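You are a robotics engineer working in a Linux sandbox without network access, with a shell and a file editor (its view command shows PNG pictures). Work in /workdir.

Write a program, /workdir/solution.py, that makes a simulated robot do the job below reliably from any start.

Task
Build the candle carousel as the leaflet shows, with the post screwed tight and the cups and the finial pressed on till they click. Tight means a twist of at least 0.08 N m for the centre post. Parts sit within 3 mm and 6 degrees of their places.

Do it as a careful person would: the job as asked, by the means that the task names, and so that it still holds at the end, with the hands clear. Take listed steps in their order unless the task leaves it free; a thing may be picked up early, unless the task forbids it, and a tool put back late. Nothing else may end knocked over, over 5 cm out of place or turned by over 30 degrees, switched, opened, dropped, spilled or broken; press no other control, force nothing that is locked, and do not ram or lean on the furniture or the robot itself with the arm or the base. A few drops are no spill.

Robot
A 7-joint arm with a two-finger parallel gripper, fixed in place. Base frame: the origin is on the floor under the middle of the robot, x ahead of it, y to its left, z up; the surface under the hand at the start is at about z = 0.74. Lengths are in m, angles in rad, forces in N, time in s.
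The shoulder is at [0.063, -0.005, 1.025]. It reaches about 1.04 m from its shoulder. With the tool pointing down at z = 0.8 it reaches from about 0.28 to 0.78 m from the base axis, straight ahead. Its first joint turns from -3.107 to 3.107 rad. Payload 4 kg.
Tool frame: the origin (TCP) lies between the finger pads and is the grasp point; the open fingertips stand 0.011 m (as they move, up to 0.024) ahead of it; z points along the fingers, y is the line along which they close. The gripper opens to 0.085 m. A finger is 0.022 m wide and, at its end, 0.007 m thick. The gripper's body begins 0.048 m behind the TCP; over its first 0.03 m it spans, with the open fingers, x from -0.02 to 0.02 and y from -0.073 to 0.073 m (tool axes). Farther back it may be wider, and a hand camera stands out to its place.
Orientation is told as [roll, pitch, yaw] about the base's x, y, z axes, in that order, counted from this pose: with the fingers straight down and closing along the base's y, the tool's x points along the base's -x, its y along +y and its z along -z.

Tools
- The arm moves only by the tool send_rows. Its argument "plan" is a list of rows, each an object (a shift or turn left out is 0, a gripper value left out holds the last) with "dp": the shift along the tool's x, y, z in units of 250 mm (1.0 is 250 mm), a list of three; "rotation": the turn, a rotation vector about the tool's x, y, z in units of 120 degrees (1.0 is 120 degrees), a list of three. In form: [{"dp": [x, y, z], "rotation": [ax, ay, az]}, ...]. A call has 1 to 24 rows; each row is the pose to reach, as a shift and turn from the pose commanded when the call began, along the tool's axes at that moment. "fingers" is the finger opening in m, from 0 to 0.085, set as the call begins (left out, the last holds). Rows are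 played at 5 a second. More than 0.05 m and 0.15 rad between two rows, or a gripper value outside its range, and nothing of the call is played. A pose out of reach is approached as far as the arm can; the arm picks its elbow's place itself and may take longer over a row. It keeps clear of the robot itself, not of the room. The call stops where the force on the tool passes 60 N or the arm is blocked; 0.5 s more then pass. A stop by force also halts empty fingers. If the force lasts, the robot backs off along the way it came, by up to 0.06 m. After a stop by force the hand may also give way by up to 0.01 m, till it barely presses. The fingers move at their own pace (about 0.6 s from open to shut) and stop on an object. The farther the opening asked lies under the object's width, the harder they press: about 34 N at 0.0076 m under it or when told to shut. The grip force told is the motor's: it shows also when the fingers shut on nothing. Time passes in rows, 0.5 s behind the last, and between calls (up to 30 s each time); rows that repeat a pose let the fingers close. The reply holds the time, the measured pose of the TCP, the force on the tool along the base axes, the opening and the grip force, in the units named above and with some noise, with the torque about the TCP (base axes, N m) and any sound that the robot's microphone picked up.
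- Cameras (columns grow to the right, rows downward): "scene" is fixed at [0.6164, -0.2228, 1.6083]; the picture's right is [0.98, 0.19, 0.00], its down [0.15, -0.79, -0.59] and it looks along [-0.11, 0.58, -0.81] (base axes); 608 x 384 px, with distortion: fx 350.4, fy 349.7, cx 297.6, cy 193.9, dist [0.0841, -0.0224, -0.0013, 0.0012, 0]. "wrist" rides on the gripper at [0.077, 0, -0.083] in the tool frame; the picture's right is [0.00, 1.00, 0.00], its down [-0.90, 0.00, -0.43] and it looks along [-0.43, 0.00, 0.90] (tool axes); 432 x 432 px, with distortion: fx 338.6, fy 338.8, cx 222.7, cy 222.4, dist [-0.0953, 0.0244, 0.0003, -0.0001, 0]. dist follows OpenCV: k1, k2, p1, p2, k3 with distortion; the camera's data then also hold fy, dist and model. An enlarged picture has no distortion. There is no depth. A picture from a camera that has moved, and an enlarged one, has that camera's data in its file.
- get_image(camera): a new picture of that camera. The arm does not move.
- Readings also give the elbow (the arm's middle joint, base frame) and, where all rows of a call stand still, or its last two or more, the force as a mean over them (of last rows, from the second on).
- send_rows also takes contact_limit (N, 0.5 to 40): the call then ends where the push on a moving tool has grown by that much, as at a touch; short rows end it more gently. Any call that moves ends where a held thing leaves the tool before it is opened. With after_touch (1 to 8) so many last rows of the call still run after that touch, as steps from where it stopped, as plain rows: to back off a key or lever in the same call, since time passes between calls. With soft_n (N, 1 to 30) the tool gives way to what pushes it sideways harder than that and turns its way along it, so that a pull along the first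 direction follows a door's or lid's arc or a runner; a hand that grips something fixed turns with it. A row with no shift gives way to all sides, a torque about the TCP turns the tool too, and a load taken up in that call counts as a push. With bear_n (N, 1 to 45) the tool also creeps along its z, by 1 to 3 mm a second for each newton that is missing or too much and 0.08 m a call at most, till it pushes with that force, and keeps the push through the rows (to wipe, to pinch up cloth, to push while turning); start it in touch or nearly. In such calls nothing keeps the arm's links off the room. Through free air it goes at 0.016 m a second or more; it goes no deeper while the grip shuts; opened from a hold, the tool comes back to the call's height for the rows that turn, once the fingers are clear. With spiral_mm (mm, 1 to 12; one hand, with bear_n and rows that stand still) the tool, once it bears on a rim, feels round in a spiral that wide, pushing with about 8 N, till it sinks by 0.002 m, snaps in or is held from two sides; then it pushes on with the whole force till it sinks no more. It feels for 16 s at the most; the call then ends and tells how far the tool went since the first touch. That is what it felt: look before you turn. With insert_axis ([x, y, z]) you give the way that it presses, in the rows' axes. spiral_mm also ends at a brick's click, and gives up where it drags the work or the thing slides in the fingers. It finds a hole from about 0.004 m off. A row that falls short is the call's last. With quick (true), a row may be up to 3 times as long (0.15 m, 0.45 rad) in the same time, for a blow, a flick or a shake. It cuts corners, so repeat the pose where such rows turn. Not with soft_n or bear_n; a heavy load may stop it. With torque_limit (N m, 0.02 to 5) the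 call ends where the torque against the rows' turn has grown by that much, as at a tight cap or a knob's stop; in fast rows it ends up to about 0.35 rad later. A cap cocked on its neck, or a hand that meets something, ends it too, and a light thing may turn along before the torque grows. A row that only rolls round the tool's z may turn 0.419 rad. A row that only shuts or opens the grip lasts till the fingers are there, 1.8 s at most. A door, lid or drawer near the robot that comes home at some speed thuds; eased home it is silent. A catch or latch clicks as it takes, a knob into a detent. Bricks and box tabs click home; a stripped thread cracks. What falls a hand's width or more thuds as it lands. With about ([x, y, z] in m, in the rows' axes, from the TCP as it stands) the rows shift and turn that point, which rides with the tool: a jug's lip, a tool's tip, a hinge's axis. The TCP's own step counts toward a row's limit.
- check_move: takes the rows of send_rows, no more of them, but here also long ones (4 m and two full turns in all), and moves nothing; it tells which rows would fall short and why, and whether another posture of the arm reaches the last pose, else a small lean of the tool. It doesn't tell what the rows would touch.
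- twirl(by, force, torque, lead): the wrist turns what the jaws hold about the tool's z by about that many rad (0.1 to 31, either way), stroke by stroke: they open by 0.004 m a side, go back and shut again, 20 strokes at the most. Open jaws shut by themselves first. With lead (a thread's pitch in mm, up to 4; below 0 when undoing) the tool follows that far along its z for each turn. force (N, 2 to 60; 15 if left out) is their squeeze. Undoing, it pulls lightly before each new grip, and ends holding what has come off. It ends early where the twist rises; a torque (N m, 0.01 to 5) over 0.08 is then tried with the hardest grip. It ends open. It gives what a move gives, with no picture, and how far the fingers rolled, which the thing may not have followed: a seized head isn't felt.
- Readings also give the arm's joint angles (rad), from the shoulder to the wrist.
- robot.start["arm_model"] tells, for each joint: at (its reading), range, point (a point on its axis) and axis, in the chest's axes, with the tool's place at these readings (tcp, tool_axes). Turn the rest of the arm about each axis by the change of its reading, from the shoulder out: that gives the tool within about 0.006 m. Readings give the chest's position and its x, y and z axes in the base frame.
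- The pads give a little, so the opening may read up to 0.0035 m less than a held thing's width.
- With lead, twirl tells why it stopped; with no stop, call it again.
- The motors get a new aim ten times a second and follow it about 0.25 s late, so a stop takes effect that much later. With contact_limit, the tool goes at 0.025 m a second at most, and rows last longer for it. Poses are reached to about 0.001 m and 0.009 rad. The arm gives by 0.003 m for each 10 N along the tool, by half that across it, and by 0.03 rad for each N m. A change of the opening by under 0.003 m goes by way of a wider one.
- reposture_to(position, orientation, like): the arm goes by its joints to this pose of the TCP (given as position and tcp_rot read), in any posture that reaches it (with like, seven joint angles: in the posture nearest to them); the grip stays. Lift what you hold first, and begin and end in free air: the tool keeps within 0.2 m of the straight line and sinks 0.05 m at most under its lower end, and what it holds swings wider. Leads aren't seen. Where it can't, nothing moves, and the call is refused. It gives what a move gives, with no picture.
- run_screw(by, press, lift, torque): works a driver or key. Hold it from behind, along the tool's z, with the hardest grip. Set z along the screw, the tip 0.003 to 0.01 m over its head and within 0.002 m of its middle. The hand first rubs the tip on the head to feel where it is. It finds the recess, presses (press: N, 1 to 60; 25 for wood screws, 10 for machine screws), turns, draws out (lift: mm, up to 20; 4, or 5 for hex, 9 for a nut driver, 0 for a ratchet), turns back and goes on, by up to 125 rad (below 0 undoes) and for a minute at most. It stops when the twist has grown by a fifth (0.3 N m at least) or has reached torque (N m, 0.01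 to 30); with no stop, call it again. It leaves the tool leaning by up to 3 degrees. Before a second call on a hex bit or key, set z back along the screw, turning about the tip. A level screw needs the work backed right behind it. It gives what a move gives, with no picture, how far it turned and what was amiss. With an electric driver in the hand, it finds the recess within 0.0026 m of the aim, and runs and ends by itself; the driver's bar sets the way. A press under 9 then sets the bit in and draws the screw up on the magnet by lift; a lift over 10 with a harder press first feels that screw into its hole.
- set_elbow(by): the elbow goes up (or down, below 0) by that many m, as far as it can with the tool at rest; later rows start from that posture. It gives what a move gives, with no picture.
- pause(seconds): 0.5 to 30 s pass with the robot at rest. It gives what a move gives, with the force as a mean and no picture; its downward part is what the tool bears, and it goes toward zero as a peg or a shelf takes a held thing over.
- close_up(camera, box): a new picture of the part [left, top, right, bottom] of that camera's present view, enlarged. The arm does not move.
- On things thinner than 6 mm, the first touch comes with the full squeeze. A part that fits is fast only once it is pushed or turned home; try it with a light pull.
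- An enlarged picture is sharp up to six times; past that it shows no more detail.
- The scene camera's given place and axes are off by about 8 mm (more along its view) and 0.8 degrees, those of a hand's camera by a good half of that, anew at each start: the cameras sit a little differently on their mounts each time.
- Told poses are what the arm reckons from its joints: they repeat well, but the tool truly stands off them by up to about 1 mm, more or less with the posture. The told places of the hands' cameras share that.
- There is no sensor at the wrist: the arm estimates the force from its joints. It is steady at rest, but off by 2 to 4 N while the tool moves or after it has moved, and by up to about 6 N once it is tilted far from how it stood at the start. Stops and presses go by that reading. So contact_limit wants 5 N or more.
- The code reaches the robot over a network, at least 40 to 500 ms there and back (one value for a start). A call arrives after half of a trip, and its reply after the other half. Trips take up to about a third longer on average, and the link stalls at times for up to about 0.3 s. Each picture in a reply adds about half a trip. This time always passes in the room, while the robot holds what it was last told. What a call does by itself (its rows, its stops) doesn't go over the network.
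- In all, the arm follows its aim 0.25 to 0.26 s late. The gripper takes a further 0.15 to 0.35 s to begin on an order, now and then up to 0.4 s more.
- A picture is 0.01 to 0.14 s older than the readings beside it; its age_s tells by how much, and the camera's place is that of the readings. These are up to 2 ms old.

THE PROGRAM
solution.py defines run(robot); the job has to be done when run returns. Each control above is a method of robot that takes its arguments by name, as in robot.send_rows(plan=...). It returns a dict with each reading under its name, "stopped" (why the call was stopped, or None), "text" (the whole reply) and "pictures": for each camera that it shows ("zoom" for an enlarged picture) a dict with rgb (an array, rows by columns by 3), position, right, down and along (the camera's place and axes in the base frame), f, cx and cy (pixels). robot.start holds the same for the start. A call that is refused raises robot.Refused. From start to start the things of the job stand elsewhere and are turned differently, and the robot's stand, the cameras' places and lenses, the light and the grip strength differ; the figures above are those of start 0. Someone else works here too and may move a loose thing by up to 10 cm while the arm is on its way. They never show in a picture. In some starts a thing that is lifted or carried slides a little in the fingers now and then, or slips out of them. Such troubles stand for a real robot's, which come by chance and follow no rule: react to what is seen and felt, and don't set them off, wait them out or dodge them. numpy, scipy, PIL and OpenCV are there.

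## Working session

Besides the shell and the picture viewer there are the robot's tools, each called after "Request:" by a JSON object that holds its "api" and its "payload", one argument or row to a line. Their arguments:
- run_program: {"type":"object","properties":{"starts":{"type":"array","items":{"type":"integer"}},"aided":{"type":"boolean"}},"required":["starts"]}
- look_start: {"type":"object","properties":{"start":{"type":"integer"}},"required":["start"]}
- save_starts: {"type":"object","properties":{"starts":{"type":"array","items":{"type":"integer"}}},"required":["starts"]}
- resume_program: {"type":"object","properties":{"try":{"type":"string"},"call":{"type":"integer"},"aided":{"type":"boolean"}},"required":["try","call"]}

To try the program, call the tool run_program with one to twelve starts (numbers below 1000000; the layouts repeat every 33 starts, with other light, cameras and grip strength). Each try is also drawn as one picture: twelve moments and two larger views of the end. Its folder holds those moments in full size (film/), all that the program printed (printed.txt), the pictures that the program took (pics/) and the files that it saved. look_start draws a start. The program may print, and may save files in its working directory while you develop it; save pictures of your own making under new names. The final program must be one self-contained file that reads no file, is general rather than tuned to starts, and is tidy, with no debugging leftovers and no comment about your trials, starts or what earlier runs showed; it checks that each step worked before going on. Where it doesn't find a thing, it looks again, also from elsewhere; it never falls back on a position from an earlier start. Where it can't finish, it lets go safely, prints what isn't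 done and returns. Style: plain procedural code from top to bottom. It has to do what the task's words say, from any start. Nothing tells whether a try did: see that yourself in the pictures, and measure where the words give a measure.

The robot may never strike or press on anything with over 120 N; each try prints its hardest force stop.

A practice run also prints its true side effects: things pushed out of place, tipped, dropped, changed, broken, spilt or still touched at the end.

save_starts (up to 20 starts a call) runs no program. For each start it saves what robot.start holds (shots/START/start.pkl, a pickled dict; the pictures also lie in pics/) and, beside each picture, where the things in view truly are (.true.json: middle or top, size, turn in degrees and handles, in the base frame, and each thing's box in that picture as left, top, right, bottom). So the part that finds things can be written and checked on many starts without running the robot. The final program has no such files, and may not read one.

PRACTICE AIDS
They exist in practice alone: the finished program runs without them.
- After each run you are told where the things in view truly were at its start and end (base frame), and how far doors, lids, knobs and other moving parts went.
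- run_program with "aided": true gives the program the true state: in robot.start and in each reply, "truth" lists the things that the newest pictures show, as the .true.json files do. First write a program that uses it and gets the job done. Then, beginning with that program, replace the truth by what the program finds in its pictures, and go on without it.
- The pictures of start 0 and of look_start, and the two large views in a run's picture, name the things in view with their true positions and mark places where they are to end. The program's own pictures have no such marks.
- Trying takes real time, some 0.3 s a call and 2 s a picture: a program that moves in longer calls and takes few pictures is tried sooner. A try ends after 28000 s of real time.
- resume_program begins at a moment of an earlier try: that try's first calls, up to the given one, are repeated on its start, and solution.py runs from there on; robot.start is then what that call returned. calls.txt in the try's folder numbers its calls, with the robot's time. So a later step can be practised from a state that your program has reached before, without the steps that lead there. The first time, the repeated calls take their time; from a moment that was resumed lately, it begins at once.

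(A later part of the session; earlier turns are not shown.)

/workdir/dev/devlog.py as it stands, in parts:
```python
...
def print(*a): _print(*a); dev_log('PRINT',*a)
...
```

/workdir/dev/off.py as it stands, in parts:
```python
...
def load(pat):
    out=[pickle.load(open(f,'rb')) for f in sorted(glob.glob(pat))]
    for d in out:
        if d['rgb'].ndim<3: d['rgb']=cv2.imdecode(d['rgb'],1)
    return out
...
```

```bash
cd /workdir; cat dev/devlog.py; python3 -c "
import pickle,glob,numpy as np
np.set_printoptions(precision=2,suppress=True,linewidth=170)
for s in sorted(int(f.split('/')[1]) for f in glob.glob('shots/*/start.pkl')):
    d=pickle.load(open(f'shots/{s}/start.pkl','rb')); print(s,np.array(d['joint angles']),np.array(d['position']),np.array(d['tcp_rot']),np.array(d['elbow']))
print(d['arm_model'])
"; head -8 runs/033_start82/printed.txt | cut -c1-300
```

```text
import pickle, time
np.set_printoptions(precision=2, suppress=True, linewidth=200)
DEV = dict(n=0, calls=0)
def dev_log(*a):
    s=' '.join(f'{x:.4f}' if isinstance(x, float) else str(x) for x in a)
    with open('log.txt','a') as f: f.write(f"[{world['reading']['clock']:.0f} c{DEV['calls']}] {s}\n")
def dev_reading(r):
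    extra=[l for l in r['text'].split('\n') if not l.startswith(('clock','position','tcp_rot','ft_force','mean force','wrist_torque','width','grasp_force','joint','elbow','chest'))]
    if extra: dev_log('  >>', ' | '.join(extra).replace("the force on the tool changed by as much as was asked; the commanded pose now lies on the row's line, as far along as the tool got",'touch'), 'w', r['width'], 'g', r['grasp_force'], 'q', np.array(r['joint angles']))
NAMES=dict(foot='carousel foot',fan='carousel fan',post='centre post',cup='brass cup',tealight='tealight',drop='hanging drop',finial='flame finial')
def dev_thing(t):
    s=f"{t['kind']} {np.round(t['p']*1e3,1)} yaw {np.degrees(yaw_of(t['R'])):.1f} slant {np.degrees(slant_of(t['R'])):.1f} sc {t.get('score',0):.2f} m {t.get('match',0):.2f}"
    T=[x for x in DEV.get('truth') or [] if x['name']==NAMES[t['kind']]]
    if T:
        x=min(T,key=lambda x:np.linalg.norm(x['centre']-middle_of(t))); s+=f" |T d {np.round((middle_of(t)-x['centre'])*1e3,1)} yaw {x['yaw']} tilt {x['tilt']}"
    return s
def dev_draw(view,things):
    im=view['rgb'][:,:,::-1].astype(np.uint8).copy()
    for t in things:
        X,_=visible_edges(t,view,[o for o in all_but(None)+held_part() if o['kind']!=t['kind'] or np.linalg.norm(o['p']-t['p'])>0.02])
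        for u in project(view,X@t['R'].T+t['p']): cv2.circle(im,tuple(np.round(u*16).astype(int)),8,(0,255,0),-1,cv2.LINE_AA,4)
    return im
def dev_save(tag,view,things):
    cv2.imwrite(f"v{view['n']:03d}_{tag.replace(' ','_')}.jpg",dev_draw(view,things))
def dev_show(tag,views,fits,before=None):
    for v,f in zip(views,fits):
        dev_save(tag,v,[f]); DEV['truth']=v.get('truth')
        d='' if before is None else f" moved {np.round((f['p']-before['p'])@hand_axes(heading_of(world['R']),0)*1e3,2)} {np.degrees(slant_of(before['R'].T@f['R'])):.1f}deg"
        dev_log(f"  v{v['n']}",tag,dev_thing(f)+d)
def dev_survey(views,low,high):
    dev_log('survey',low,high,'leaflet',world['leaflet'],'missing',missing())
    DEV['truth']=sum([v.get('truth') or [] for v in views],[])
    for t in world['loose']: dev_log('   ',dev_thing(t))
    for v in views: dev_save('survey',v,all_but(None))
def dev_state(): return {k:v for k,v in world.items() if k not in ('robot','skins','reading','first pictures')}
def dev_step(kind,slot):
    dev_log('STEP',kind,slot,'cpu',time.process_time(),'q',np.array(world['reading']['joint angles']))
    pickle.dump(dev_state(),open(f"state_{DEV['calls']}.pkl",'wb'))
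_look=look
def look(*a):
    v=_look(*a); v['n']=DEV['n']; DEV['n']+=1; v['truth']=DEV['last'].get('truth')
    d=dict(DEV['last']['pictures']['zoom']); d.update(tp=world['p'],tR=world['R'],width=world['reading']['width'],truth=v['truth'],state={k:x for k,x in dev_state().items() if k!='cover'})
    d['rgb']=cv2.imencode('.png',d['rgb'])[1]
    pickle.dump(d,open(f"v{v['n']:03d}.pkl",'wb')); return v
class DevRobot:
    def __init__(s,r): s.r=r; s.start=r.start; s.Refused=r.Refused
    def __getattr__(s,k):
        f=getattr(s.r,k)
        def g(**kw):
            DEV['calls']+=1; DEV['last']=f(**kw); return DEV['last']
        return g
_run=run; _print=print
def print(*a): _print(*a); dev_log('PRINT',*a)
def run(robot):
    pickle.dump(robot.start['pictures'],open('first.pkl','wb')); _run(DevRobot(robot))
def dev_truth(tag,kind,p):
    v=look(p,0.035); T=[x for x in v['truth'] or [] if x['name']==NAMES[kind]]; r=world['reading']
    x=min(T,key=lambda x:np.linalg.norm(x['centre']-p)) if T else None
    dev_save(tag,v,[]); dev_log(tag,'z',world['p'][2],'F',r['ft_force'],'rot',r['tcp_rot'],x and (x['centre'],x['tilt'],x['foot_top_z']))
def dev_slid(fit,part,pivot):
    d=(point_on(fit,pivot)-point_on(part,pivot)); A=hand_axes(heading_of(world['R']),0); r=np.degrees(turn_vector(fit['R']@part['R'].T))
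    dev_log('  SLID' if np.linalg.norm(d)>0.002 or np.linalg.norm(r)>3 else '  adj',fit['kind'],d@A*1e3,r@A)
0 [ 0.49  0.31 -0.25  1.67  0.08  1.18  2.37] [0.38 0.26 1.  ] [-0.  0.  0.] [0.17 0.05 1.43]
1 [ 1.27  0.36 -0.04  1.58  0.02  1.21  1.83] [0.18 0.42 1.  ] [ 0. -0. -0.] [0.11 0.14 1.42]
2 [ 0.17  0.26  0.53  1.49 -0.13  1.43 -2.78] [ 0.46 -0.09  1.08] [0. 0. 0.] [0.17 0.01 1.43]
3 [ 0.23  0.5   0.75  1.42 -0.34  1.35 -2.61] [ 0.53 -0.11  1.01] [ 0.  0. -0.] [0.26 0.04 1.39]
4 [ 0.71  0.27 -0.07  1.56  0.02  1.31  2.35] [0.36 0.29 1.04] [0. 0. 0.] [0.15 0.07 1.43]
5 [-0.31  0.37 -0.84  1.76  0.3   1.15  2.52] [0.43 0.12 0.98] [ 0. -0.  0.] [ 0.2  -0.05  1.42]
6 [ 0.07  0.23 -0.26  1.47  0.06  1.45  2.81] [0.45 0.11 1.09] [0. 0. 0.] [0.15 0.   1.44]
7 [-0.02  0.51  0.65  1.44 -0.31  1.3  -2.45] [ 0.51 -0.2   0.99] [ 0. -0. -0.] [ 0.27 -0.01  1.39]
8 [-0.03  0.24  0.46  1.57 -0.11  1.36 -2.64] [ 0.43 -0.15  1.06] [ 0.  0. -0.] [ 0.16 -0.01  1.43]
9 [1.48 0.35 0.   1.48 0.   1.31 1.67] [0.1  0.45 1.03] [ 0. -0.  0.] [0.08 0.14 1.42]
10 [-0.26  0.28  0.46  1.71 -0.13  1.19 -2.38] [ 0.39 -0.23  1.  ] [0. 0. 0.] [ 0.17 -0.04  1.43]
11 [ 1.27  0.42 -0.04  1.52  0.02  1.19  1.82] [0.18 0.45 0.98] [0. 0. 0.] [0.12 0.16 1.41]
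12 [-0.04  0.3  -0.66  1.65  0.19  1.25  2.48] [0.41 0.18 1.02] [0. 0. 0.] [ 0.18 -0.01  1.43]
13 [-0.18  0.6  -0.83  1.42  0.45  1.32  2.47] [0.52 0.14 0.99] [0. 0. 0.] [ 0.29 -0.05  1.38]
14 [-0.55  0.45 -1.24  1.45  0.43  1.54  2.47] [0.45 0.1  1.09] [0. 0. 0.] [ 0.21 -0.1   1.41]
15 [ 0.87  0.32 -0.03  1.67  0.01  1.15  2.24] [0.32 0.33 0.99] [0. 0. 0.] [0.15 0.1  1.42]
16 [ 1.3   0.33  0.01  1.48 -0.    1.34  1.85] [0.18 0.42 1.04] [0. 0. 0.] [0.1  0.13 1.42]
17 [-0.87  0.52 -1.49  1.55  0.52  1.55  2.52] [0.43 0.02 1.08] [0. 0. 0.] [ 0.18 -0.16  1.39]
18 [-0.43  0.58 -1.11  1.35  0.52  1.52  2.5 ] [0.51 0.09 1.06] [0. 0. 0.] [ 0.26 -0.1   1.38]
19 [ 0.81  0.26 -0.05  1.45  0.01  1.43  2.29] [0.34 0.31 1.08] [0. 0. 0.] [0.14 0.07 1.43]
48 [ 1.47  0.13 -0.    1.6   0.    1.41  1.67] [0.09 0.36 1.08] [-0.  0.  0.] [0.07 0.06 1.44]
{'at': [1.47149, 0.13317, -0.00227, 1.60169, -0.00017, 1.40761, 1.66784], 'range': [[-3.05433, 3.05433], [-2.19911, 2.19911], [-3.05433, 3.05433], [0.03491, 2.53073], [-3.05433, 3.05433], [-2.04204, 2.04204], [-3.05433, 3.05433]], 'point': [[0.06, 0.0, -0.1284], [0.0653, -0.0005, 0.0], [0.0745, 0.0266, 0.2085], [0.0709, 0.0551, 0.417], [0.0845, 0.2603, 0.383], [0.0944, 0.3644, 0.3657], [0.0941, 0.3642, 0.1982]], 'axis': [[0.0, 0.0, 1.0], [-0.9951, 0.0991, 0.0], [-0.0132, -0.1322, -0.9911], [-0.9953, 0.0969, 0.0003], [-0.0955, -0.9819, 0.1634], [-0.9953, 0.0969, 0.0004], [0.0005, 0.0009, 1.0]], 'slides': [False, False, False, False, False, False, False], 'tcp': [0.0941, 0.3641, 0.0562], 'tool_axes': [[-1.0, 0.0, 0.0005], [0.0, 1.0, -0.0009], [-0.0005, -0.0009, -1.0]]}
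Trying again: the arm did not get where it was sent
Trying again: the arm did not get where it was sent
Trying again: the arm did not get where it was sent
Trying again: the arm did not get where it was sent
Trying again: the arm did not get where it was sent
Trying again: the arm did not get where it was sent
Trying again: the arm did not get where it was sent
Not done: post 1, cup 1, cup 2, cup 3, tealight 1, tealight 2, tealight 3; the arm did not get where it was sent.
```

Request:
{"api": "save_starts", "payload": {
  "starts": [82,83,84]
}}

```text
shots/82: start.pkl, pics/000_scene.true.json, pics/000_wrist.true.json
shots/83: start.pkl, pics/000_scene.true.json, pics/000_wrist.true.json
shots/84: start.pkl, pics/000_scene.true.json, pics/000_wrist.true.json
```

```bash
cd /workdir; python3 -c "
import pickle,glob,numpy as np
np.set_printoptions(precision=2,suppress=True,linewidth=170)
for s in (82,83,84):
    d=pickle.load(open(f'shots/{s}/start.pkl','rb')); print(s,np.array(d['joint angles']),np.array(d['position']),np.array(d['tcp_rot']),np.array(d['elbow']))
"; grep -h ELBOW runs/0[23]*/log.txt | grep -v now | cut -c1-150 | head -70; grep -c ELBOW runs/03[13]*/log.txt
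```

```text
82 [ 2.15 -0.77  1.39  1.58  0.76  1.69  2.43] [ 0.46 -0.03  1.07] [-0. -0.  0.] [ 0.23 -0.23  1.33]
83 [-0.19  0.39 -0.84  1.45  0.29  1.43  2.49] [0.46 0.16 1.06] [ 0. -0.  0.] [ 0.21 -0.04  1.41]
84 [ 1.51  0.36 -0.01  1.44  0.    1.34  1.62] [0.08 0.45 1.04] [0. 0. 0.] [0.07 0.15 1.42]
[1385 c16] ELBOW 0.1338 [ 1.15  0.77  0.85  1.6  -0.75  1.1  -1.27] [447.52 337.29 859.89]
[1398 c23] ELBOW -0.1168 [ 0.35  0.76 -0.67  1.56  0.65  1.03  1.37] [456.35 325.85 859.13]
[1410 c30] ELBOW 0.1100 [ 1.08  0.73  0.71  1.59 -0.65  1.04 -1.34] [447.55 337.17 859.86]
[1423 c37] ELBOW -0.1230 [ 0.34  0.77 -0.7   1.55  0.68  1.04  1.34] [457.19 326.42 860.01]
[608 c22] ELBOW 0.1664 [ 1.23  0.85  1.03  1.59 -0.89  1.2  -1.18] [450.67 339.9  860.06]
[640 c35] ELBOW -0.1179 [ 0.76  1.44 -1.    0.76  0.18  1.51  1.9 ] [177.36 580.02 807.77]
[663 c45] ELBOW 0.1472 [ 1.82  0.96  1.    1.26 -0.9   1.35 -1.31] [152.86 583.64 870.05]
[798 c119] ELBOW 0.1022 [ 1.11  0.9   0.69  1.25 -0.56  1.18  0.51] [479.68 411.99 851.49]
[932 c189] ELBOW 0.1357 [ 1.8   0.93  0.92  1.28 -0.84  1.3  -1.34] [150.06 581.58 868.04]
[1082 c256] ELBOW 0.1442 [ 1.82  0.95  0.98  1.27 -0.88  1.33 -1.32] [149.23 583.95 868.46]
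[711 c16] ELBOW 0.1022 [ 1.71  0.87  0.7   1.27 -0.66  1.21 -1.45] [149.64 582.66 867.83]
[750 c26] ELBOW -0.1005 [ 1.14  0.89 -0.61  1.22  0.61  1.19  1.49] [166.95 581.85 867.85]
[779 c30] ELBOW 0.1487 [ 2.27  1.25  0.91  1.23  0.14  1.1  -1.84] [142.76 579.97 837.57]
[815 c49] ELBOW -0.1584 [ 0.61  0.89 -0.92  1.48  0.84  1.17  1.26] [327.32 458.81 858.81]
[1136 c214] ELBOW 0.1024 [ 0.48  0.76  0.69  1.41 -0.46  1.24  0.37] [567.22  52.45 886.67]
[1142 c217] ELBOW 0.1221 [ 0.53  0.71  0.81  1.57 -0.67  1.13 -1.33] [566.8   52.37 887.17]
[1313 c284] ELBOW -0.2061 [-0.77  1.67 -1.58  1.2   0.71  1.19  1.34] [639.45  92.03 819.97]
[1353 c303] ELBOW 0.1154 [ 1.52  0.73  0.75  1.59 -0.67  1.07 -1.33] [274.33 464.72 868.7 ]
[1692 c481] ELBOW -0.2360 [-0.5   1.25 -1.4   1.51  0.17  0.89  1.36] [513.76 323.16 983.26]
[2 c2] ELBOW -0.1112 [-0.37  0.39 -1.1   1.42  0.35  1.54  2.43] [ 436.34  146.32 1097.25]
[408 c170] ELBOW -0.1323 [ 0.14  1.02 -0.76  1.26  0.26  0.88  1.12] [541.16 409.8  837.78]
[519 c224] ELBOW 0.1753 [ 1.3   1.53  1.39  1.07 -0.44  1.51 -1.7 ] [541.8  222.21 817.8 ]
[535 c234] ELBOW -0.1078 [-0.17  1.05 -0.59  1.25 -0.03  1.12 -1.23] [567.32 207.21 813.23]
[555 c244] ELBOW -0.1189 [ 0.08  0.82 -0.69  1.41  0.67  1.13  1.4 ] [565.17 214.98 868.69]
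[578 c248] ELBOW 0.2210 [ 1.49  1.59  1.59  1.36 -0.64  1.25 -1.34] [547.96 232.37 837.96]
[641 c280] ELBOW -0.1620 [-0.02  0.92 -0.96  1.42  0.87  1.24  1.26] [557.8  220.89 869.2 ]
[667 c284] ELBOW 0.2094 [ 1.46  1.6   1.59  1.28 -0.63  1.33 -1.4 ] [546.5  240.   837.55]
[685 c294] ELBOW -0.1308 [-0.23  1.1  -0.73  1.26  0.1   1.11 -1.32] [564.78 212.78 806.01]
[720 c306] ELBOW -0.1133 [ 0.    0.89 -0.65  1.34  0.39  1.1   1.67] [559.88 220.64 843.1 ]
[909 c414] ELBOW 0.1311 [ 1.4   0.78  0.95  1.33 -0.48  0.82 -0.28] [546.04 467.   979.06]
[1047 c491] ELBOW -0.1649 [-0.3   1.4  -1.35  0.96  0.31  1.21  1.44] [637.98 308.15 914.18]
[1064 c501] ELBOW -0.1377 [-0.24  1.23 -1.35  0.8   0.21  1.4   1.35] [ 638.86  309.08 1036.32]
[1086 c513] ELBOW 0.1330 [ 1.05  1.    0.97  1.14 -0.43  1.06 -0.92] [658.35 288.12 896.99]
[1268 c594] ELBOW 0.2202 [ 1.37  1.4   1.53  1.37 -0.65  0.82 -0.94] [678.35 255.92 914.38]
[373 c121] ELBOW -0.1235 [ 0.8   0.71 -0.75  1.57  0.64  1.09  1.34] [248.4  462.52 890.8 ]
[635 c233] ELBOW -0.1515 [ 0.2   1.29 -0.84  1.21 -0.18  1.08  1.91] [369.31 492.45 822.96]
[653 c243] ELBOW 0.1016 [1.89 1.03 0.58 1.39 0.19 1.16 1.03] [229.11 466.59 813.11]
[2 c2] ELBOW -0.1165 [-0.43  0.41 -1.1   1.51  0.37  1.44  2.46] [ 443.02  123.3  1064.43]
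[41 c19] ELBOW 0.1127 [ 0.96  0.84  0.74  1.39 -0.58  1.14 -1.89] [525.12 300.69 858.05]
[123 c56] ELBOW -0.1378 [ 0.12  0.89 -0.89  1.25  0.78  1.32  1.35] [568.83 263.71 905.62]
[240 c100] ELBOW -0.1055 [ 1.11  0.63 -0.73  1.41  0.42  1.26  1.56] [ 80.24 500.2  965.5 ]
[461 c156] ELBOW -0.1262 [ 0.26  0.88 -0.88  1.12  0.75  1.43  1.39] [551.37 321.96 940.3 ]
[950 c410] ELBOW -0.1462 [ 0.2   0.74 -1.04  1.28  0.73  1.49  1.26] [475.93 316.24 998.18]
[984 c425] ELBOW 0.1118 [ 0.85  0.61  0.81  1.61 -0.59  1.15 -1.33] [508.38 191.26 923.56]
[1193 c511] ELBOW -0.1210 [ 0.26  0.68 -0.87  1.28  0.61  1.43  1.34] [476.55 316.9  997.58]
[1354 c578] ELBOW -0.1155 [ 0.27  0.67 -0.83  1.28  0.58  1.41  1.37] [476.84 315.94 997.68]
[1387 c593] ELBOW 0.1186 [ 0.87  0.62  0.85  1.6  -0.61  1.17 -1.32] [508.46 191.4  923.27]
[868 c438] ELBOW -0.1022 [ 0.48  0.79 -0.78  1.02  0.62  1.52  1.44] [480.9  401.28 998.28]
[1198 c604] ELBOW -0.1068 [ 0.48  0.8  -0.81  1.02  0.65  1.53  1.43] [480.66 401.99 998.02]
[1377 c718] ELBOW 0.1747 [ 1.12  0.76  1.15  1.66 -0.84  1.25 -1.13] [477.7  240.98 901.75]
[1471 c764] ELBOW 0.1156 [ 1.03  0.6   0.82  1.74 -0.49  1.03 -0.8 ] [458.97 214.4  896.36]
[3 c2] ELBOW -0.2068 [ 2.19 -0.71  1.38  1.45  0.72  1.78  2.45] [ 460.64  -14.9  1108.23]
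[40 c19] ELBOW 0.1049 [ 2.26  0.26  2.35  2.46 -0.5   0.6   0.67] [337.37  60.22 936.67]
[44 c22] ELBOW -0.1018 [ 2.78 -0.47  2.34  2.09  0.56  0.86  0.53] [391.38  71.97 869.03]
[49 c25] ELBOW -0.1647 [ 2.29 -0.53  1.77  1.92  0.46  1.19  1.83] [396.07  68.96 963.92]
[57 c28] ELBOW -0.1079 [ 2.74 -0.56  2.4   2.03  0.41  0.87 -0.67] [389.51  72.51 850.13]
[104 c54] ELBOW -0.1879 [ 2.37 -0.61  1.69  1.82  0.57  1.37 -0.64] [405.04  69.72 982.81]
[112 c57] ELBOW -0.1187 [ 2.32 -0.34  1.75  1.98  0.48  1.15  1.32] [387.23  78.03 982.58]
[165 c82] ELBOW 0.2002 [ 1.09  0.65  1.51  1.78 -0.59  1.44  0.72] [422.74  60.09 979.03]
[184 c87] ELBOW 0.1052 [ 1.1   0.32  1.22  1.9  -0.33  1.14 -1.5 ] [410.28  57.41 981.31]
[639 c156] ELBOW 0.1301 [ 0.93  0.59  0.9   1.91 -0.69  0.96 -1.21] [449.5  159.15 872.18]
[698 c177] ELBOW -0.1072 [ 0.48  0.78 -0.63  1.46  0.61  1.07  1.42] [444.72 377.48 866.7 ]
[710 c182] ELBOW 0.1338 [ 1.22  0.81  0.85  1.49 -0.75  1.16 -1.31] [436.82 384.98 865.89]
[1025 c330] ELBOW 0.1080 [ 0.89  0.43  0.99  1.66 -0.34  1.35  0.37] [445.7   80.17 997.05]
[1104 c365] ELBOW 0.1474 [ 1.18  0.38  1.63  1.97 -0.5   1.27 -1.07] [385.89  15.45 997.21]
[1260 c428] ELBOW 0.1082 [ 0.89  0.44  0.99  1.66 -0.34  1.35  0.38] [446.26  79.8  996.26]
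[1351 c463] ELBOW 0.1433 [ 1.19  0.36  1.62  1.97 -0.49  1.26 -1.08] [386.02  15.48 996.81]
[247 c99] ELBOW -0.1024 [ 0.99  0.8  -0.64  1.28  0.58  1.22  1.46] [228.81 539.19 906.01]
[333 c122] ELBOW 0.1699 [ 2.33  1.16  0.95  1.44  0.06  0.98 -1.77] [144.04 538.96 843.46]
[357 c132] ELBOW -0.1324 [ 1.02  0.77 -0.91  1.25  0.69  1.41  1.38] [148.27 538.51 970.01]
runs/031_start100/log.txt:4
runs/031_start101/log.txt:2
runs/031_start102/log.txt:2
runs/031_start103/log.txt:4
runs/031_start104/log.txt:2
runs/031_start105/log.txt:10
runs/031_start106/log.txt:10
runs/031_start107/log.txt:30
runs/031_start111/log.txt:0
runs/031_start113/log.txt:4
runs/031_start79/log.txt:2
runs/031_start99/log.txt:2
runs/033_start108/log.txt:26
runs/033_start109/log.txt:8
runs/033_start110/log.txt:48
runs/033_start112/log.txt:38
runs/033_start134/log.txt:32
runs/033_start137/log.txt:8
runs/033_start140/log.txt:24
runs/033_start81/log.txt:22
runs/033_start82/log.txt:10
runs/033_start83/log.txt:6
runs/033_start84/log.txt:10
runs/033_start85/log.txt:16
```

```bash
cd /workdir; python3 - <<'E'
import glob,re
for f in sorted(glob.glob('runs/*/log.txt')):
    t=open(f).read().split('\n')
    idx=[i for i,l in enumerate(t) if 'fingers rolled' in l]
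    if not idx or int(f[5:8])<14: continue
    def yaw(ls):
        for l in ls:
            m=re.search(r'foot \[(.*?)\].*\|T d .*? yaw ([-0-9.]+)',l)
            if m: return float(m.group(2))
    a,b=yaw(t[:idx[0]][::-1]),yaw(t[idx[-1]:])
    def s(l):
        m=re.search(r'rolled: ([-0-9.]+) \| strokes: (\d+)(.*?) w 0',l); st=m.group(3)
        return f"{float(m.group(1)):.1f}/{m.group(2)}"+('T' if 'asked' in st else 'H'+re.search(r'about ([0-9.]+)',st).group(1) if 'too hard' in st else st[:40])
    print(f[5:-8],a,b,None if None in(a,b) else (b-a+180)%360-180,' '.join(s(t[i]) for i in idx))
E
```

```text
014_start0 -70.0 -70.0 0.0 15.5/6 8.7/5T
015_start1 -44.0 -44.0 0.0 14.8/6 10.7/7T
015_start10 7.0 7.0 0.0 18.0/6 6.7/5T
015_start13 -4.0 -4.0 0.0 14.7/6 10.1/6T
015_start15 -101.0 -101.0 0.0 14.3/6 10.6/6T
015_start18 -54.0 -54.0 0.0 17.8/6 7.2/5T
015_start6 50.0 50.0 0.0 14.3/6 10.6/7T
016_start11 -40.0 -40.0 0.0 15.4/6 9.4/6T
016_start12 -48.0 -48.0 0.0 14.0/5 12.1/6T
016_start14 -54.0 -54.0 0.0 18.0/6 6.7/5T
016_start16 131.0 131.0 0.0 14.7/6 10.8/7T
016_start17 46.0 46.0 0.0 16.8/6 8.3/6T
016_start19 155.0 155.0 0.0 15.7/6 9.2/6T
016_start2 99.0 99.0 0.0 18.0/6 6.9/5T
016_start4 -135.0 -135.0 0.0 16.6/6 9.6/7T
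016_start5 -38.0 -38.0 0.0 13.6/5 11.0/6T
016_start7 -48.0 -48.0 0.0 16.9/6 7.9/5T
016_start8 -109.0 -109.0 0.0 18.0/6 7.1/5T
016_start9 -43.0 -43.0 0.0 16.8/6 8.1/5T
018_start37 -135.0 -135.0 0.0 18.0/6 6.9/6T
018_start47 -54.0 -54.0 0.0 18.0/6 6.9/5T
024_start33 -71.0 -71.0 0.0 15.0/6 10.2/6T
024_start34 -44.0 -44.0 0.0 17.1/6 8.1/6T
024_start36 -47.0 -47.0 0.0 18.0/6 6.9/5T
024_start38 -38.0 -38.0 0.0 16.8/6 8.1/6T
024_start39 50.0 49.0 -1.0 14.8/6 12.4/6 12.7/5 5.5/7 7.1/7T
024_start41 -109.0 -109.0 0.0 15.2/6 9.7/6T
024_start45 -48.0 -48.0 0.0 18.0/6 6.3/4T
024_start47 -54.0 -54.0 0.0 14.1/6 11.2/7T
025_start42 -43.0 -43.0 0.0 16.8/6 7.9/5T
025_start43 7.0 6.0 -1.0 14.7/6 10.1/6T
025_start44 -40.0 -40.0 0.0 16.2/6 11.7/6 5.5/7T
025_start46 -4.0 -4.0 0.0 14.7/6 10.1/6T
025_start48 -101.0 -101.0 0.0 14.3/6 10.6/6T
025_start49 131.0 131.0 0.0 14.7/6 10.1/6T
025_start50 46.0 46.0 0.0 16.8/6 7.9/5T
025_start51 -54.0 -53.0 1.0 13.8/5 10.3/8T
025_start52 155.0 155.0 0.0 15.7/6 8.8/5T
025_start68 99.0 99.0 0.0 14.3/6 10.7/7T
025_start70 -135.0 -135.0 0.0 16.6/6 8.6/6T
025_start71 -38.0 -38.0 0.0 16.8/6 7.9/5T
027_start48 -101.0 -101.0 0.0 14.5/6 10.6/6T
027_start66 -71.0 -71.0 0.0 16.8/6 9.3/6 1.3/2T
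027_start67 -44.0 -44.0 0.0 14.1/6 10.6/6T
027_start69 -47.0 -47.0 0.0 15.2/6 9.7/6T
027_start72 50.0 49.0 -1.0 15.5/6 8.7/5T
027_start73 -48.0 -48.0 0.0 17.6/6 7.7/6T
027_start74 -109.0 -109.0 0.0 15.4/6 9.7/6T
027_start75 -43.0 -43.0 0.0 16.4/6 8.3/6T
027_start76 7.0 7.0 0.0 17.5/6 7.4/5T
027_start77 -40.0 -40.0 0.0 17.6/6 7.0/5T
027_start78 -48.0 -48.0 0.0 17.8/6 7.6/6T
027_start80 -54.0 -54.0 0.0 17.8/6 7.2/6T
031_start100 -44.0 -44.0 0.0 16.1/6 10.6/7 3.1/7H0.11 3.3/5T
031_start101 99.0 99.0 0.0 14.3/6 10.6/6T
031_start102 -47.0 -47.0 0.0 17.1/6 7.9/5T
031_start103 -135.0 -135.0 0.0 17.6/6 7.7/5T
031_start104 -38.0 -38.0 0.0 17.6/6 7.4/5T
031_start105 50.0 50.0 0.0 18.0/6 6.7/5T
031_start106 -48.0 -48.0 0.0 14.7/6 10.1/6T
031_start107 -109.0 -109.0 0.0 18.0/6 11.6/6 8.7/7 8.2/7 11.4/7T
031_start111 -48.0 -48.0 0.0 17.1/6 7.9/5T
031_start113 -54.0 -53.0 1.0 16.9/6 8.7/5H0.12 3.5/5T
031_start79 -4.0 -5.0 -1.0 14.7/6 10.3/7T
031_start99 -70.0 -70.0 0.0 15.7/6 8.8/5T
033_start108 -43.0 -43.0 0.0 16.8/6 7.9/5T
033_start109 7.0 6.0 -1.0 14.7/6 10.1/6T
033_start110 -40.0 -40.0 0.0 16.2/6 8.8/5T
033_start112 -4.0 -4.0 0.0 14.7/6 10.3/7T
033_start134 99.0 99.0 0.0 14.3/6 10.6/6T
033_start137 -38.0 -38.0 0.0 17.8/6 7.2/6T
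033_start140 -109.0 -109.0 0.0 14.1/6 10.8/6T
033_start81 -101.0 -101.0 0.0 14.3/6 10.8/7T
033_start83 46.0 45.0 -1.0 16.8/6 12.6/6 12.6/5 8.1/5 11.4/6 12.6/5
033_start84 -54.0 -52.0 2.0 13.8/5 11.9/6 7.1/7 7.2/6 0.0/0 | stopped: the grip shut on nothing 0.0/0 | stopped: the jaws are shut, and hold 
033_start85 155.0 155.0 0.0 14.7/6 10.1/6T
```

```bash
cd /workdir; python3 - <<'E'
import glob,re
rows=[]
for f in sorted(glob.glob('runs/*/log.txt')):
    t=open(f).read().split('\n')
    idx=[i for i,l in enumerate(t) if 'fingers rolled' in l]
    if not idx or int(f[5:8])<14: continue
    g=[float(m.group(1)) for l in t[:idx[0]] for m in [re.search(r' w 0.01\d+ g ([0-9.]+)',l)] if m]
    def s(l):
        m=re.search(r'rolled: ([-0-9.]+) \| strokes: (\d+)(.*?) w 0',l); st=m.group(3)
        return f"{float(m.group(1)):.1f}/{m.group(2)}"+('T' if 'asked' in st else 'H'+re.search(r'about ([0-9.]+)',st).group(1) if 'too hard' in st else st[:10])
    rows.append((g[-1] if g else 0,f[5:-8],' '.join(s(t[i]) for i in idx)))
for r in sorted(rows)[:26]+sorted(rows)[-5:]: print(*r)
E
grep -l crack runs/*/log.txt; sed -n 50,75p runs/033_start83/log.txt | cut -c1-200; sed -n 30,52p runs/033_start84/log.txt | cut -c1-200
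```

```text
0 014_start0 15.5/6 8.7/5T
0 015_start13 14.7/6 10.1/6T
0 015_start18 17.8/6 7.2/5T
0 016_start12 14.0/5 12.1/6T
0 016_start19 15.7/6 9.2/6T
0 016_start4 16.6/6 9.6/7T
0 018_start37 18.0/6 6.9/6T
0 024_start38 16.8/6 8.1/6T
0 025_start42 16.8/6 7.9/5T
0 025_start46 14.7/6 10.1/6T
0 025_start51 13.8/5 10.3/8T
0 027_start48 14.5/6 10.6/6T
0 031_start99 15.7/6 8.8/5T
0.1 033_start85 14.7/6 10.1/6T
20.2 031_start100 16.1/6 10.6/7 3.1/7H0.11 3.3/5T
20.7 031_start107 18.0/6 11.6/6 8.7/7 8.2/7 11.4/7T
20.7 031_start113 16.9/6 8.7/5H0.12 3.5/5T
21.9 024_start39 14.8/6 12.4/6 12.7/5 5.5/7 7.1/7T
22.1 015_start1 14.8/6 10.7/7T
22.1 033_start84 13.8/5 11.9/6 7.1/7 7.2/6 0.0/0 | stopped 0.0/0 | stopped
22.8 025_start68 14.3/6 10.7/7T
22.9 033_start83 16.8/6 12.6/6 12.6/5 8.1/5 11.4/6 12.6/5
23.0 025_start70 16.6/6 8.6/6T
23.4 027_start72 15.5/6 8.7/5T
24.0 025_start44 16.2/6 11.7/6 5.5/7T
24.0 027_start75 16.4/6 8.3/6T
43.5 016_start5 13.6/5 11.0/6T
43.5 024_start41 15.2/6 9.7/6T
43.6 016_start14 18.0/6 6.7/5T
43.7 025_start52 15.7/6 8.8/5T
44.3 031_start106 14.7/6 10.1/6T
[417 c50]   >> fingers rolled: 11.362 | strokes: 6 w 0.0194 g 0.1000 q [ 1.07  0.78  1.07  1.76 -0.77  1.08 -3.06]
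[488 c51]   >> fingers rolled: 12.566 | strokes: 5 w 0.0194 g 0.1000 q [ 1.06  0.77  1.05  1.77 -0.76  1.07 -3.06]
[489 c52] PRINT Trying again: the post does not come tight
[492 c55] ELBOW 0.1948 [ 1.21  0.74  1.54  1.45 -0.74  1.64 -3.06] [ 478.45  187.63 1039.71]
[493 c56]   >> out of reach, approached as far as the arm can: row 1 w 0.0346 g 0.1000 q [ 1.21  0.74  1.54  1.45 -0.74  1.64 -3.06]
[493 c56] ELBOW now 0.1948 [ 1.21  0.74  1.54  1.45 -0.74  1.64 -3.06] [ 478.45  187.63 1039.61]
[497 c57] ELBOW 0.1151 [ 0.9   0.48  1.    1.6  -0.52  1.32 -1.28] [485.55 134.93 998.01]
[498 c58]   >> out of reach, approached as far as the arm can: row 1 w 0.0851 g 0.1000 q [ 0.71  0.4   0.69  1.6  -0.37  1.25 -1.42]
[498 c58] ELBOW now 0.0710 [ 0.71  0.4   0.69  1.6  -0.37  1.25 -1.42] [485.85 134.83 998.21]
[498 c59]   v19 carousel foot [479.9 188.2 740.8] yaw 15.5 slant 0.0 sc 0.00 m 0.81 |T d [0.9 1.2 0.8] yaw 45.0 tilt 0 moved [ 0.52  0.3  -0.04] 0.0deg
[498 c59]   v19 refound foot [479.9 188.3 740.8] yaw 15.4 slant 0.0 sc 0.00 m 0.00 |T d [0.9 1.3 0.8] yaw 45.0 tilt 0
[498 c60]   v20 seated post [479.6 188.6 755.1] yaw 75.4 slant 0.1 sc 0.84 m 0.95 |T d [ 0.5  1.6 -0.9] yaw -42.0 tilt 0 moved [-0.33  0.24  1.7 ] 0.1deg
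[508 c66] survey -0.0599 1.2800 leaflet (array([0.74, 0.42, 0.74]), np.float64(0.767944870877505)) missing []
[508 c66]     post [479.6 188.6 755.1] yaw 75.4 slant 0.1 sc 0.84 m 0.95 |T d [ 0.5  1.6 -0.9] yaw -42.0 tilt 0
[508 c66]     fan [937.7  94.1 760.6] yaw 101.8 slant 0.1 sc 0.68 m 0.95 |T d [13.7 12.  -0.4] yaw -48.0 tilt 0
[508 c66]     cup [376.8 526.4 740. ] yaw 0.0 slant 0.0 sc 0.94 m 0.78 |T d [-1.2  2.4  0. ] yaw 17.0 tilt 0
[508 c66]     cup [636.8 449.7 740. ] yaw 0.0 slant 0.0 sc 0.88 m 0.82 |T d [1.8 2.7 0. ] yaw 63.0 tilt 0
[508 c66]     cup [491.2 469.5 740. ] yaw -0.0 slant 0.0 sc 0.89 m 0.81 |T d [1.2 2.5 0. ] yaw -62.0 tilt 0
[508 c66]     tealight [365.2 354.8 740. ] yaw 0.0 slant 0.0 sc 0.88 m 1.00 |T d [ 1.2  1.8 -0. ] yaw -9.0 tilt 0
[508 c66]     tealight [388.8 441.8 740. ] yaw -0.0 slant 0.0 sc 0.87 m 1.00 |T d [ 0.8  1.8 -0. ] yaw 42.0 tilt 0
[508 c66]     tealight [591.7 342.8 740. ] yaw 0.0 slant 0.0 sc 0.78 m 1.00 |T d [ 1.7  1.8 -0. ] yaw -37.0 tilt 0
[508 c66]     drop [717.3  95.6 746. ] yaw -0.0 slant 0.0 sc 0.65 m 1.00 |T d [1.3 1.6 0.5] yaw -69.0 tilt 0
[508 c66]     drop [733.3  52.9 746. ] yaw 0.0 slant 0.0 sc 0.69 m 0.94 |T d [1.3 1.9 0.5] yaw -69.0 tilt 0
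[508 c66]     drop [748.6   9.7 746. ] yaw 0.0 slant 0.0 sc 0.71 m 0.85 |T d [ 1.6  0.7 -0.5] yaw -69.0 tilt 2
[508 c66]     finial [713.9 288.7 740. ] yaw 0.0 slant 0.0 sc 0.70 m 0.90 |T d [ 1.9  2.7 -0. ] yaw -36.0 tilt 0
[508 c66] STEP post 0 cpu 19.4183 q [ 1.12  0.06 -0.17  1.61  0.02  0.92 -0.01]
[60 c29]   v11 gripped post [593.9 234.4 751.9] yaw -0.0 slant 0.3 sc 0.79 m 0.95 |T d [-0.  -0.9 -0.1] yaw -49.0 tilt 0 moved [-0.29 -0.05  0.01] 0.2deg
[60 c29]   held [  0.42  -0.15 105.11] [ 0.01  0.   -1.  ]
[62 c30]   placing 0.0148 roll -2.2010 tilt 0.0073
[65 c32]   v12 in hand post [449.5 382.  807.2] yaw 6.4 slant 0.4 sc 0.00 m 0.99 |T d [-0.5  0.4 -1.8] yaw -42.0 tilt 0 moved [-0.46 -0.02  1.25] 0.5deg
[65 c32]   v12 locked post [449.6 381.6 808.6] yaw 6.4 slant 0.2 sc 0.00 m 0.99 |T d [-0.3 -0.6 -0.4] yaw -42.0 tilt 0 moved [-0.08 -0.04 -0.19] 0.1deg
[65 c33]   v13 seat foot [449.7 381.8 740.3] yaw 36.3 slant 0.0 sc 0.00 m 0.92 |T d [-0.3 -0.2  0.3] yaw -54.0 tilt 0 moved [-0.07  0.14 -0.04] 0.0deg
[65 c33]   placing 0.0149 roll -2.2015 tilt 0.0073
[67 c35]   v14 in hand post [449.5 382.3 776.7] yaw 6.4 slant 0.4 sc 0.00 m 0.96 |T d [-0.5 -0.2 -1.3] yaw -42.0 tilt 0 moved [-0.52 -0.07  1.36] 0.6deg
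[67 c35]   v14 locked post [449.6 381.9 778.3] yaw 6.4 slant 0.3 sc 0.00 m 0.96 |T d [-0.3 -1.4  0.3] yaw -42.0 tilt 0 moved [-0.11 -0.08 -0.17] 0.1deg
[67 c36]   v15 seat foot [449.8 381.8 740.3] yaw 36.3 slant 0.0 sc 0.00 m 0.91 |T d [-0.2 -0.2  0.3] yaw -54.0 tilt 0 moved [-0.03 -0.11 -0.02] 0.0deg
[67 c36]   placing 0.0149 roll -2.2013 tilt 0.0073
[69 c37]   centred [ 0.23 -0.21]
[72 c38]   >> stopped in row 10: touch w 0.0122 g 22.1000 q [ 0.96  0.74  0.33  1.4  -0.25  1.05 -2.  ]
[72 c38]   lowered: gap 3.7870 off [0.28 0.14] F [1.0, -0.4, 1.2]
[130 c39]   >> fingers rolled: 13.788 | strokes: 5 w 0.0192 g 0.0000 q [ 1.13  0.79  0.66  1.43 -0.52  1.09 -3.02]
[199 c40]   >> fingers rolled: 11.868 | strokes: 6 w 0.0192 g 0.0000 q [ 1.05  0.75  0.5   1.43 -0.4   1.04 -2.42]
[266 c41]   >> fingers rolled: 7.121 | strokes: 7 w 0.0192 g 0.2000 q [ 0.71  0.73 -0.1   1.41  0.06  0.99 -0.44]
[328 c42]   >> fingers rolled: 7.156 | strokes: 6 w 0.0192 g 0.0000 q [ 1.4   1.38  1.82  1.44 -1.42  1.84 -3.07]
[343 c43]   >> fingers rolled: 0.0 | strokes: 0 | stopped: the grip shut on nothing w 0.0000 g 17.3000 q [ 1.4   1.08  1.36  1.45 -1.06  1.44 -0.05]
[345 c44]   >> fingers rolled: 0.0 | strokes: 0 | stopped: the jaws are shut, and hold nothing w 0.0000 g 18.3000 q [ 1.4   1.08  1.36  1.45 -1.06  1.44 -0.05]
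[346 c45] PRINT Trying again: the post does not come tight
[350 c48] ELBOW 0.1651 [ 1.34  0.87  1.46  1.11 -0.9   1.77 -0.22] [ 448.54  381.53 1039.96]
[352 c49]   >> out of reach, approached as far as the arm can: row 1 w 0.0339 g 0.0000 q [ 0.96  0.58  0.37  1.09 -0.2   1.49 -0.65]
```

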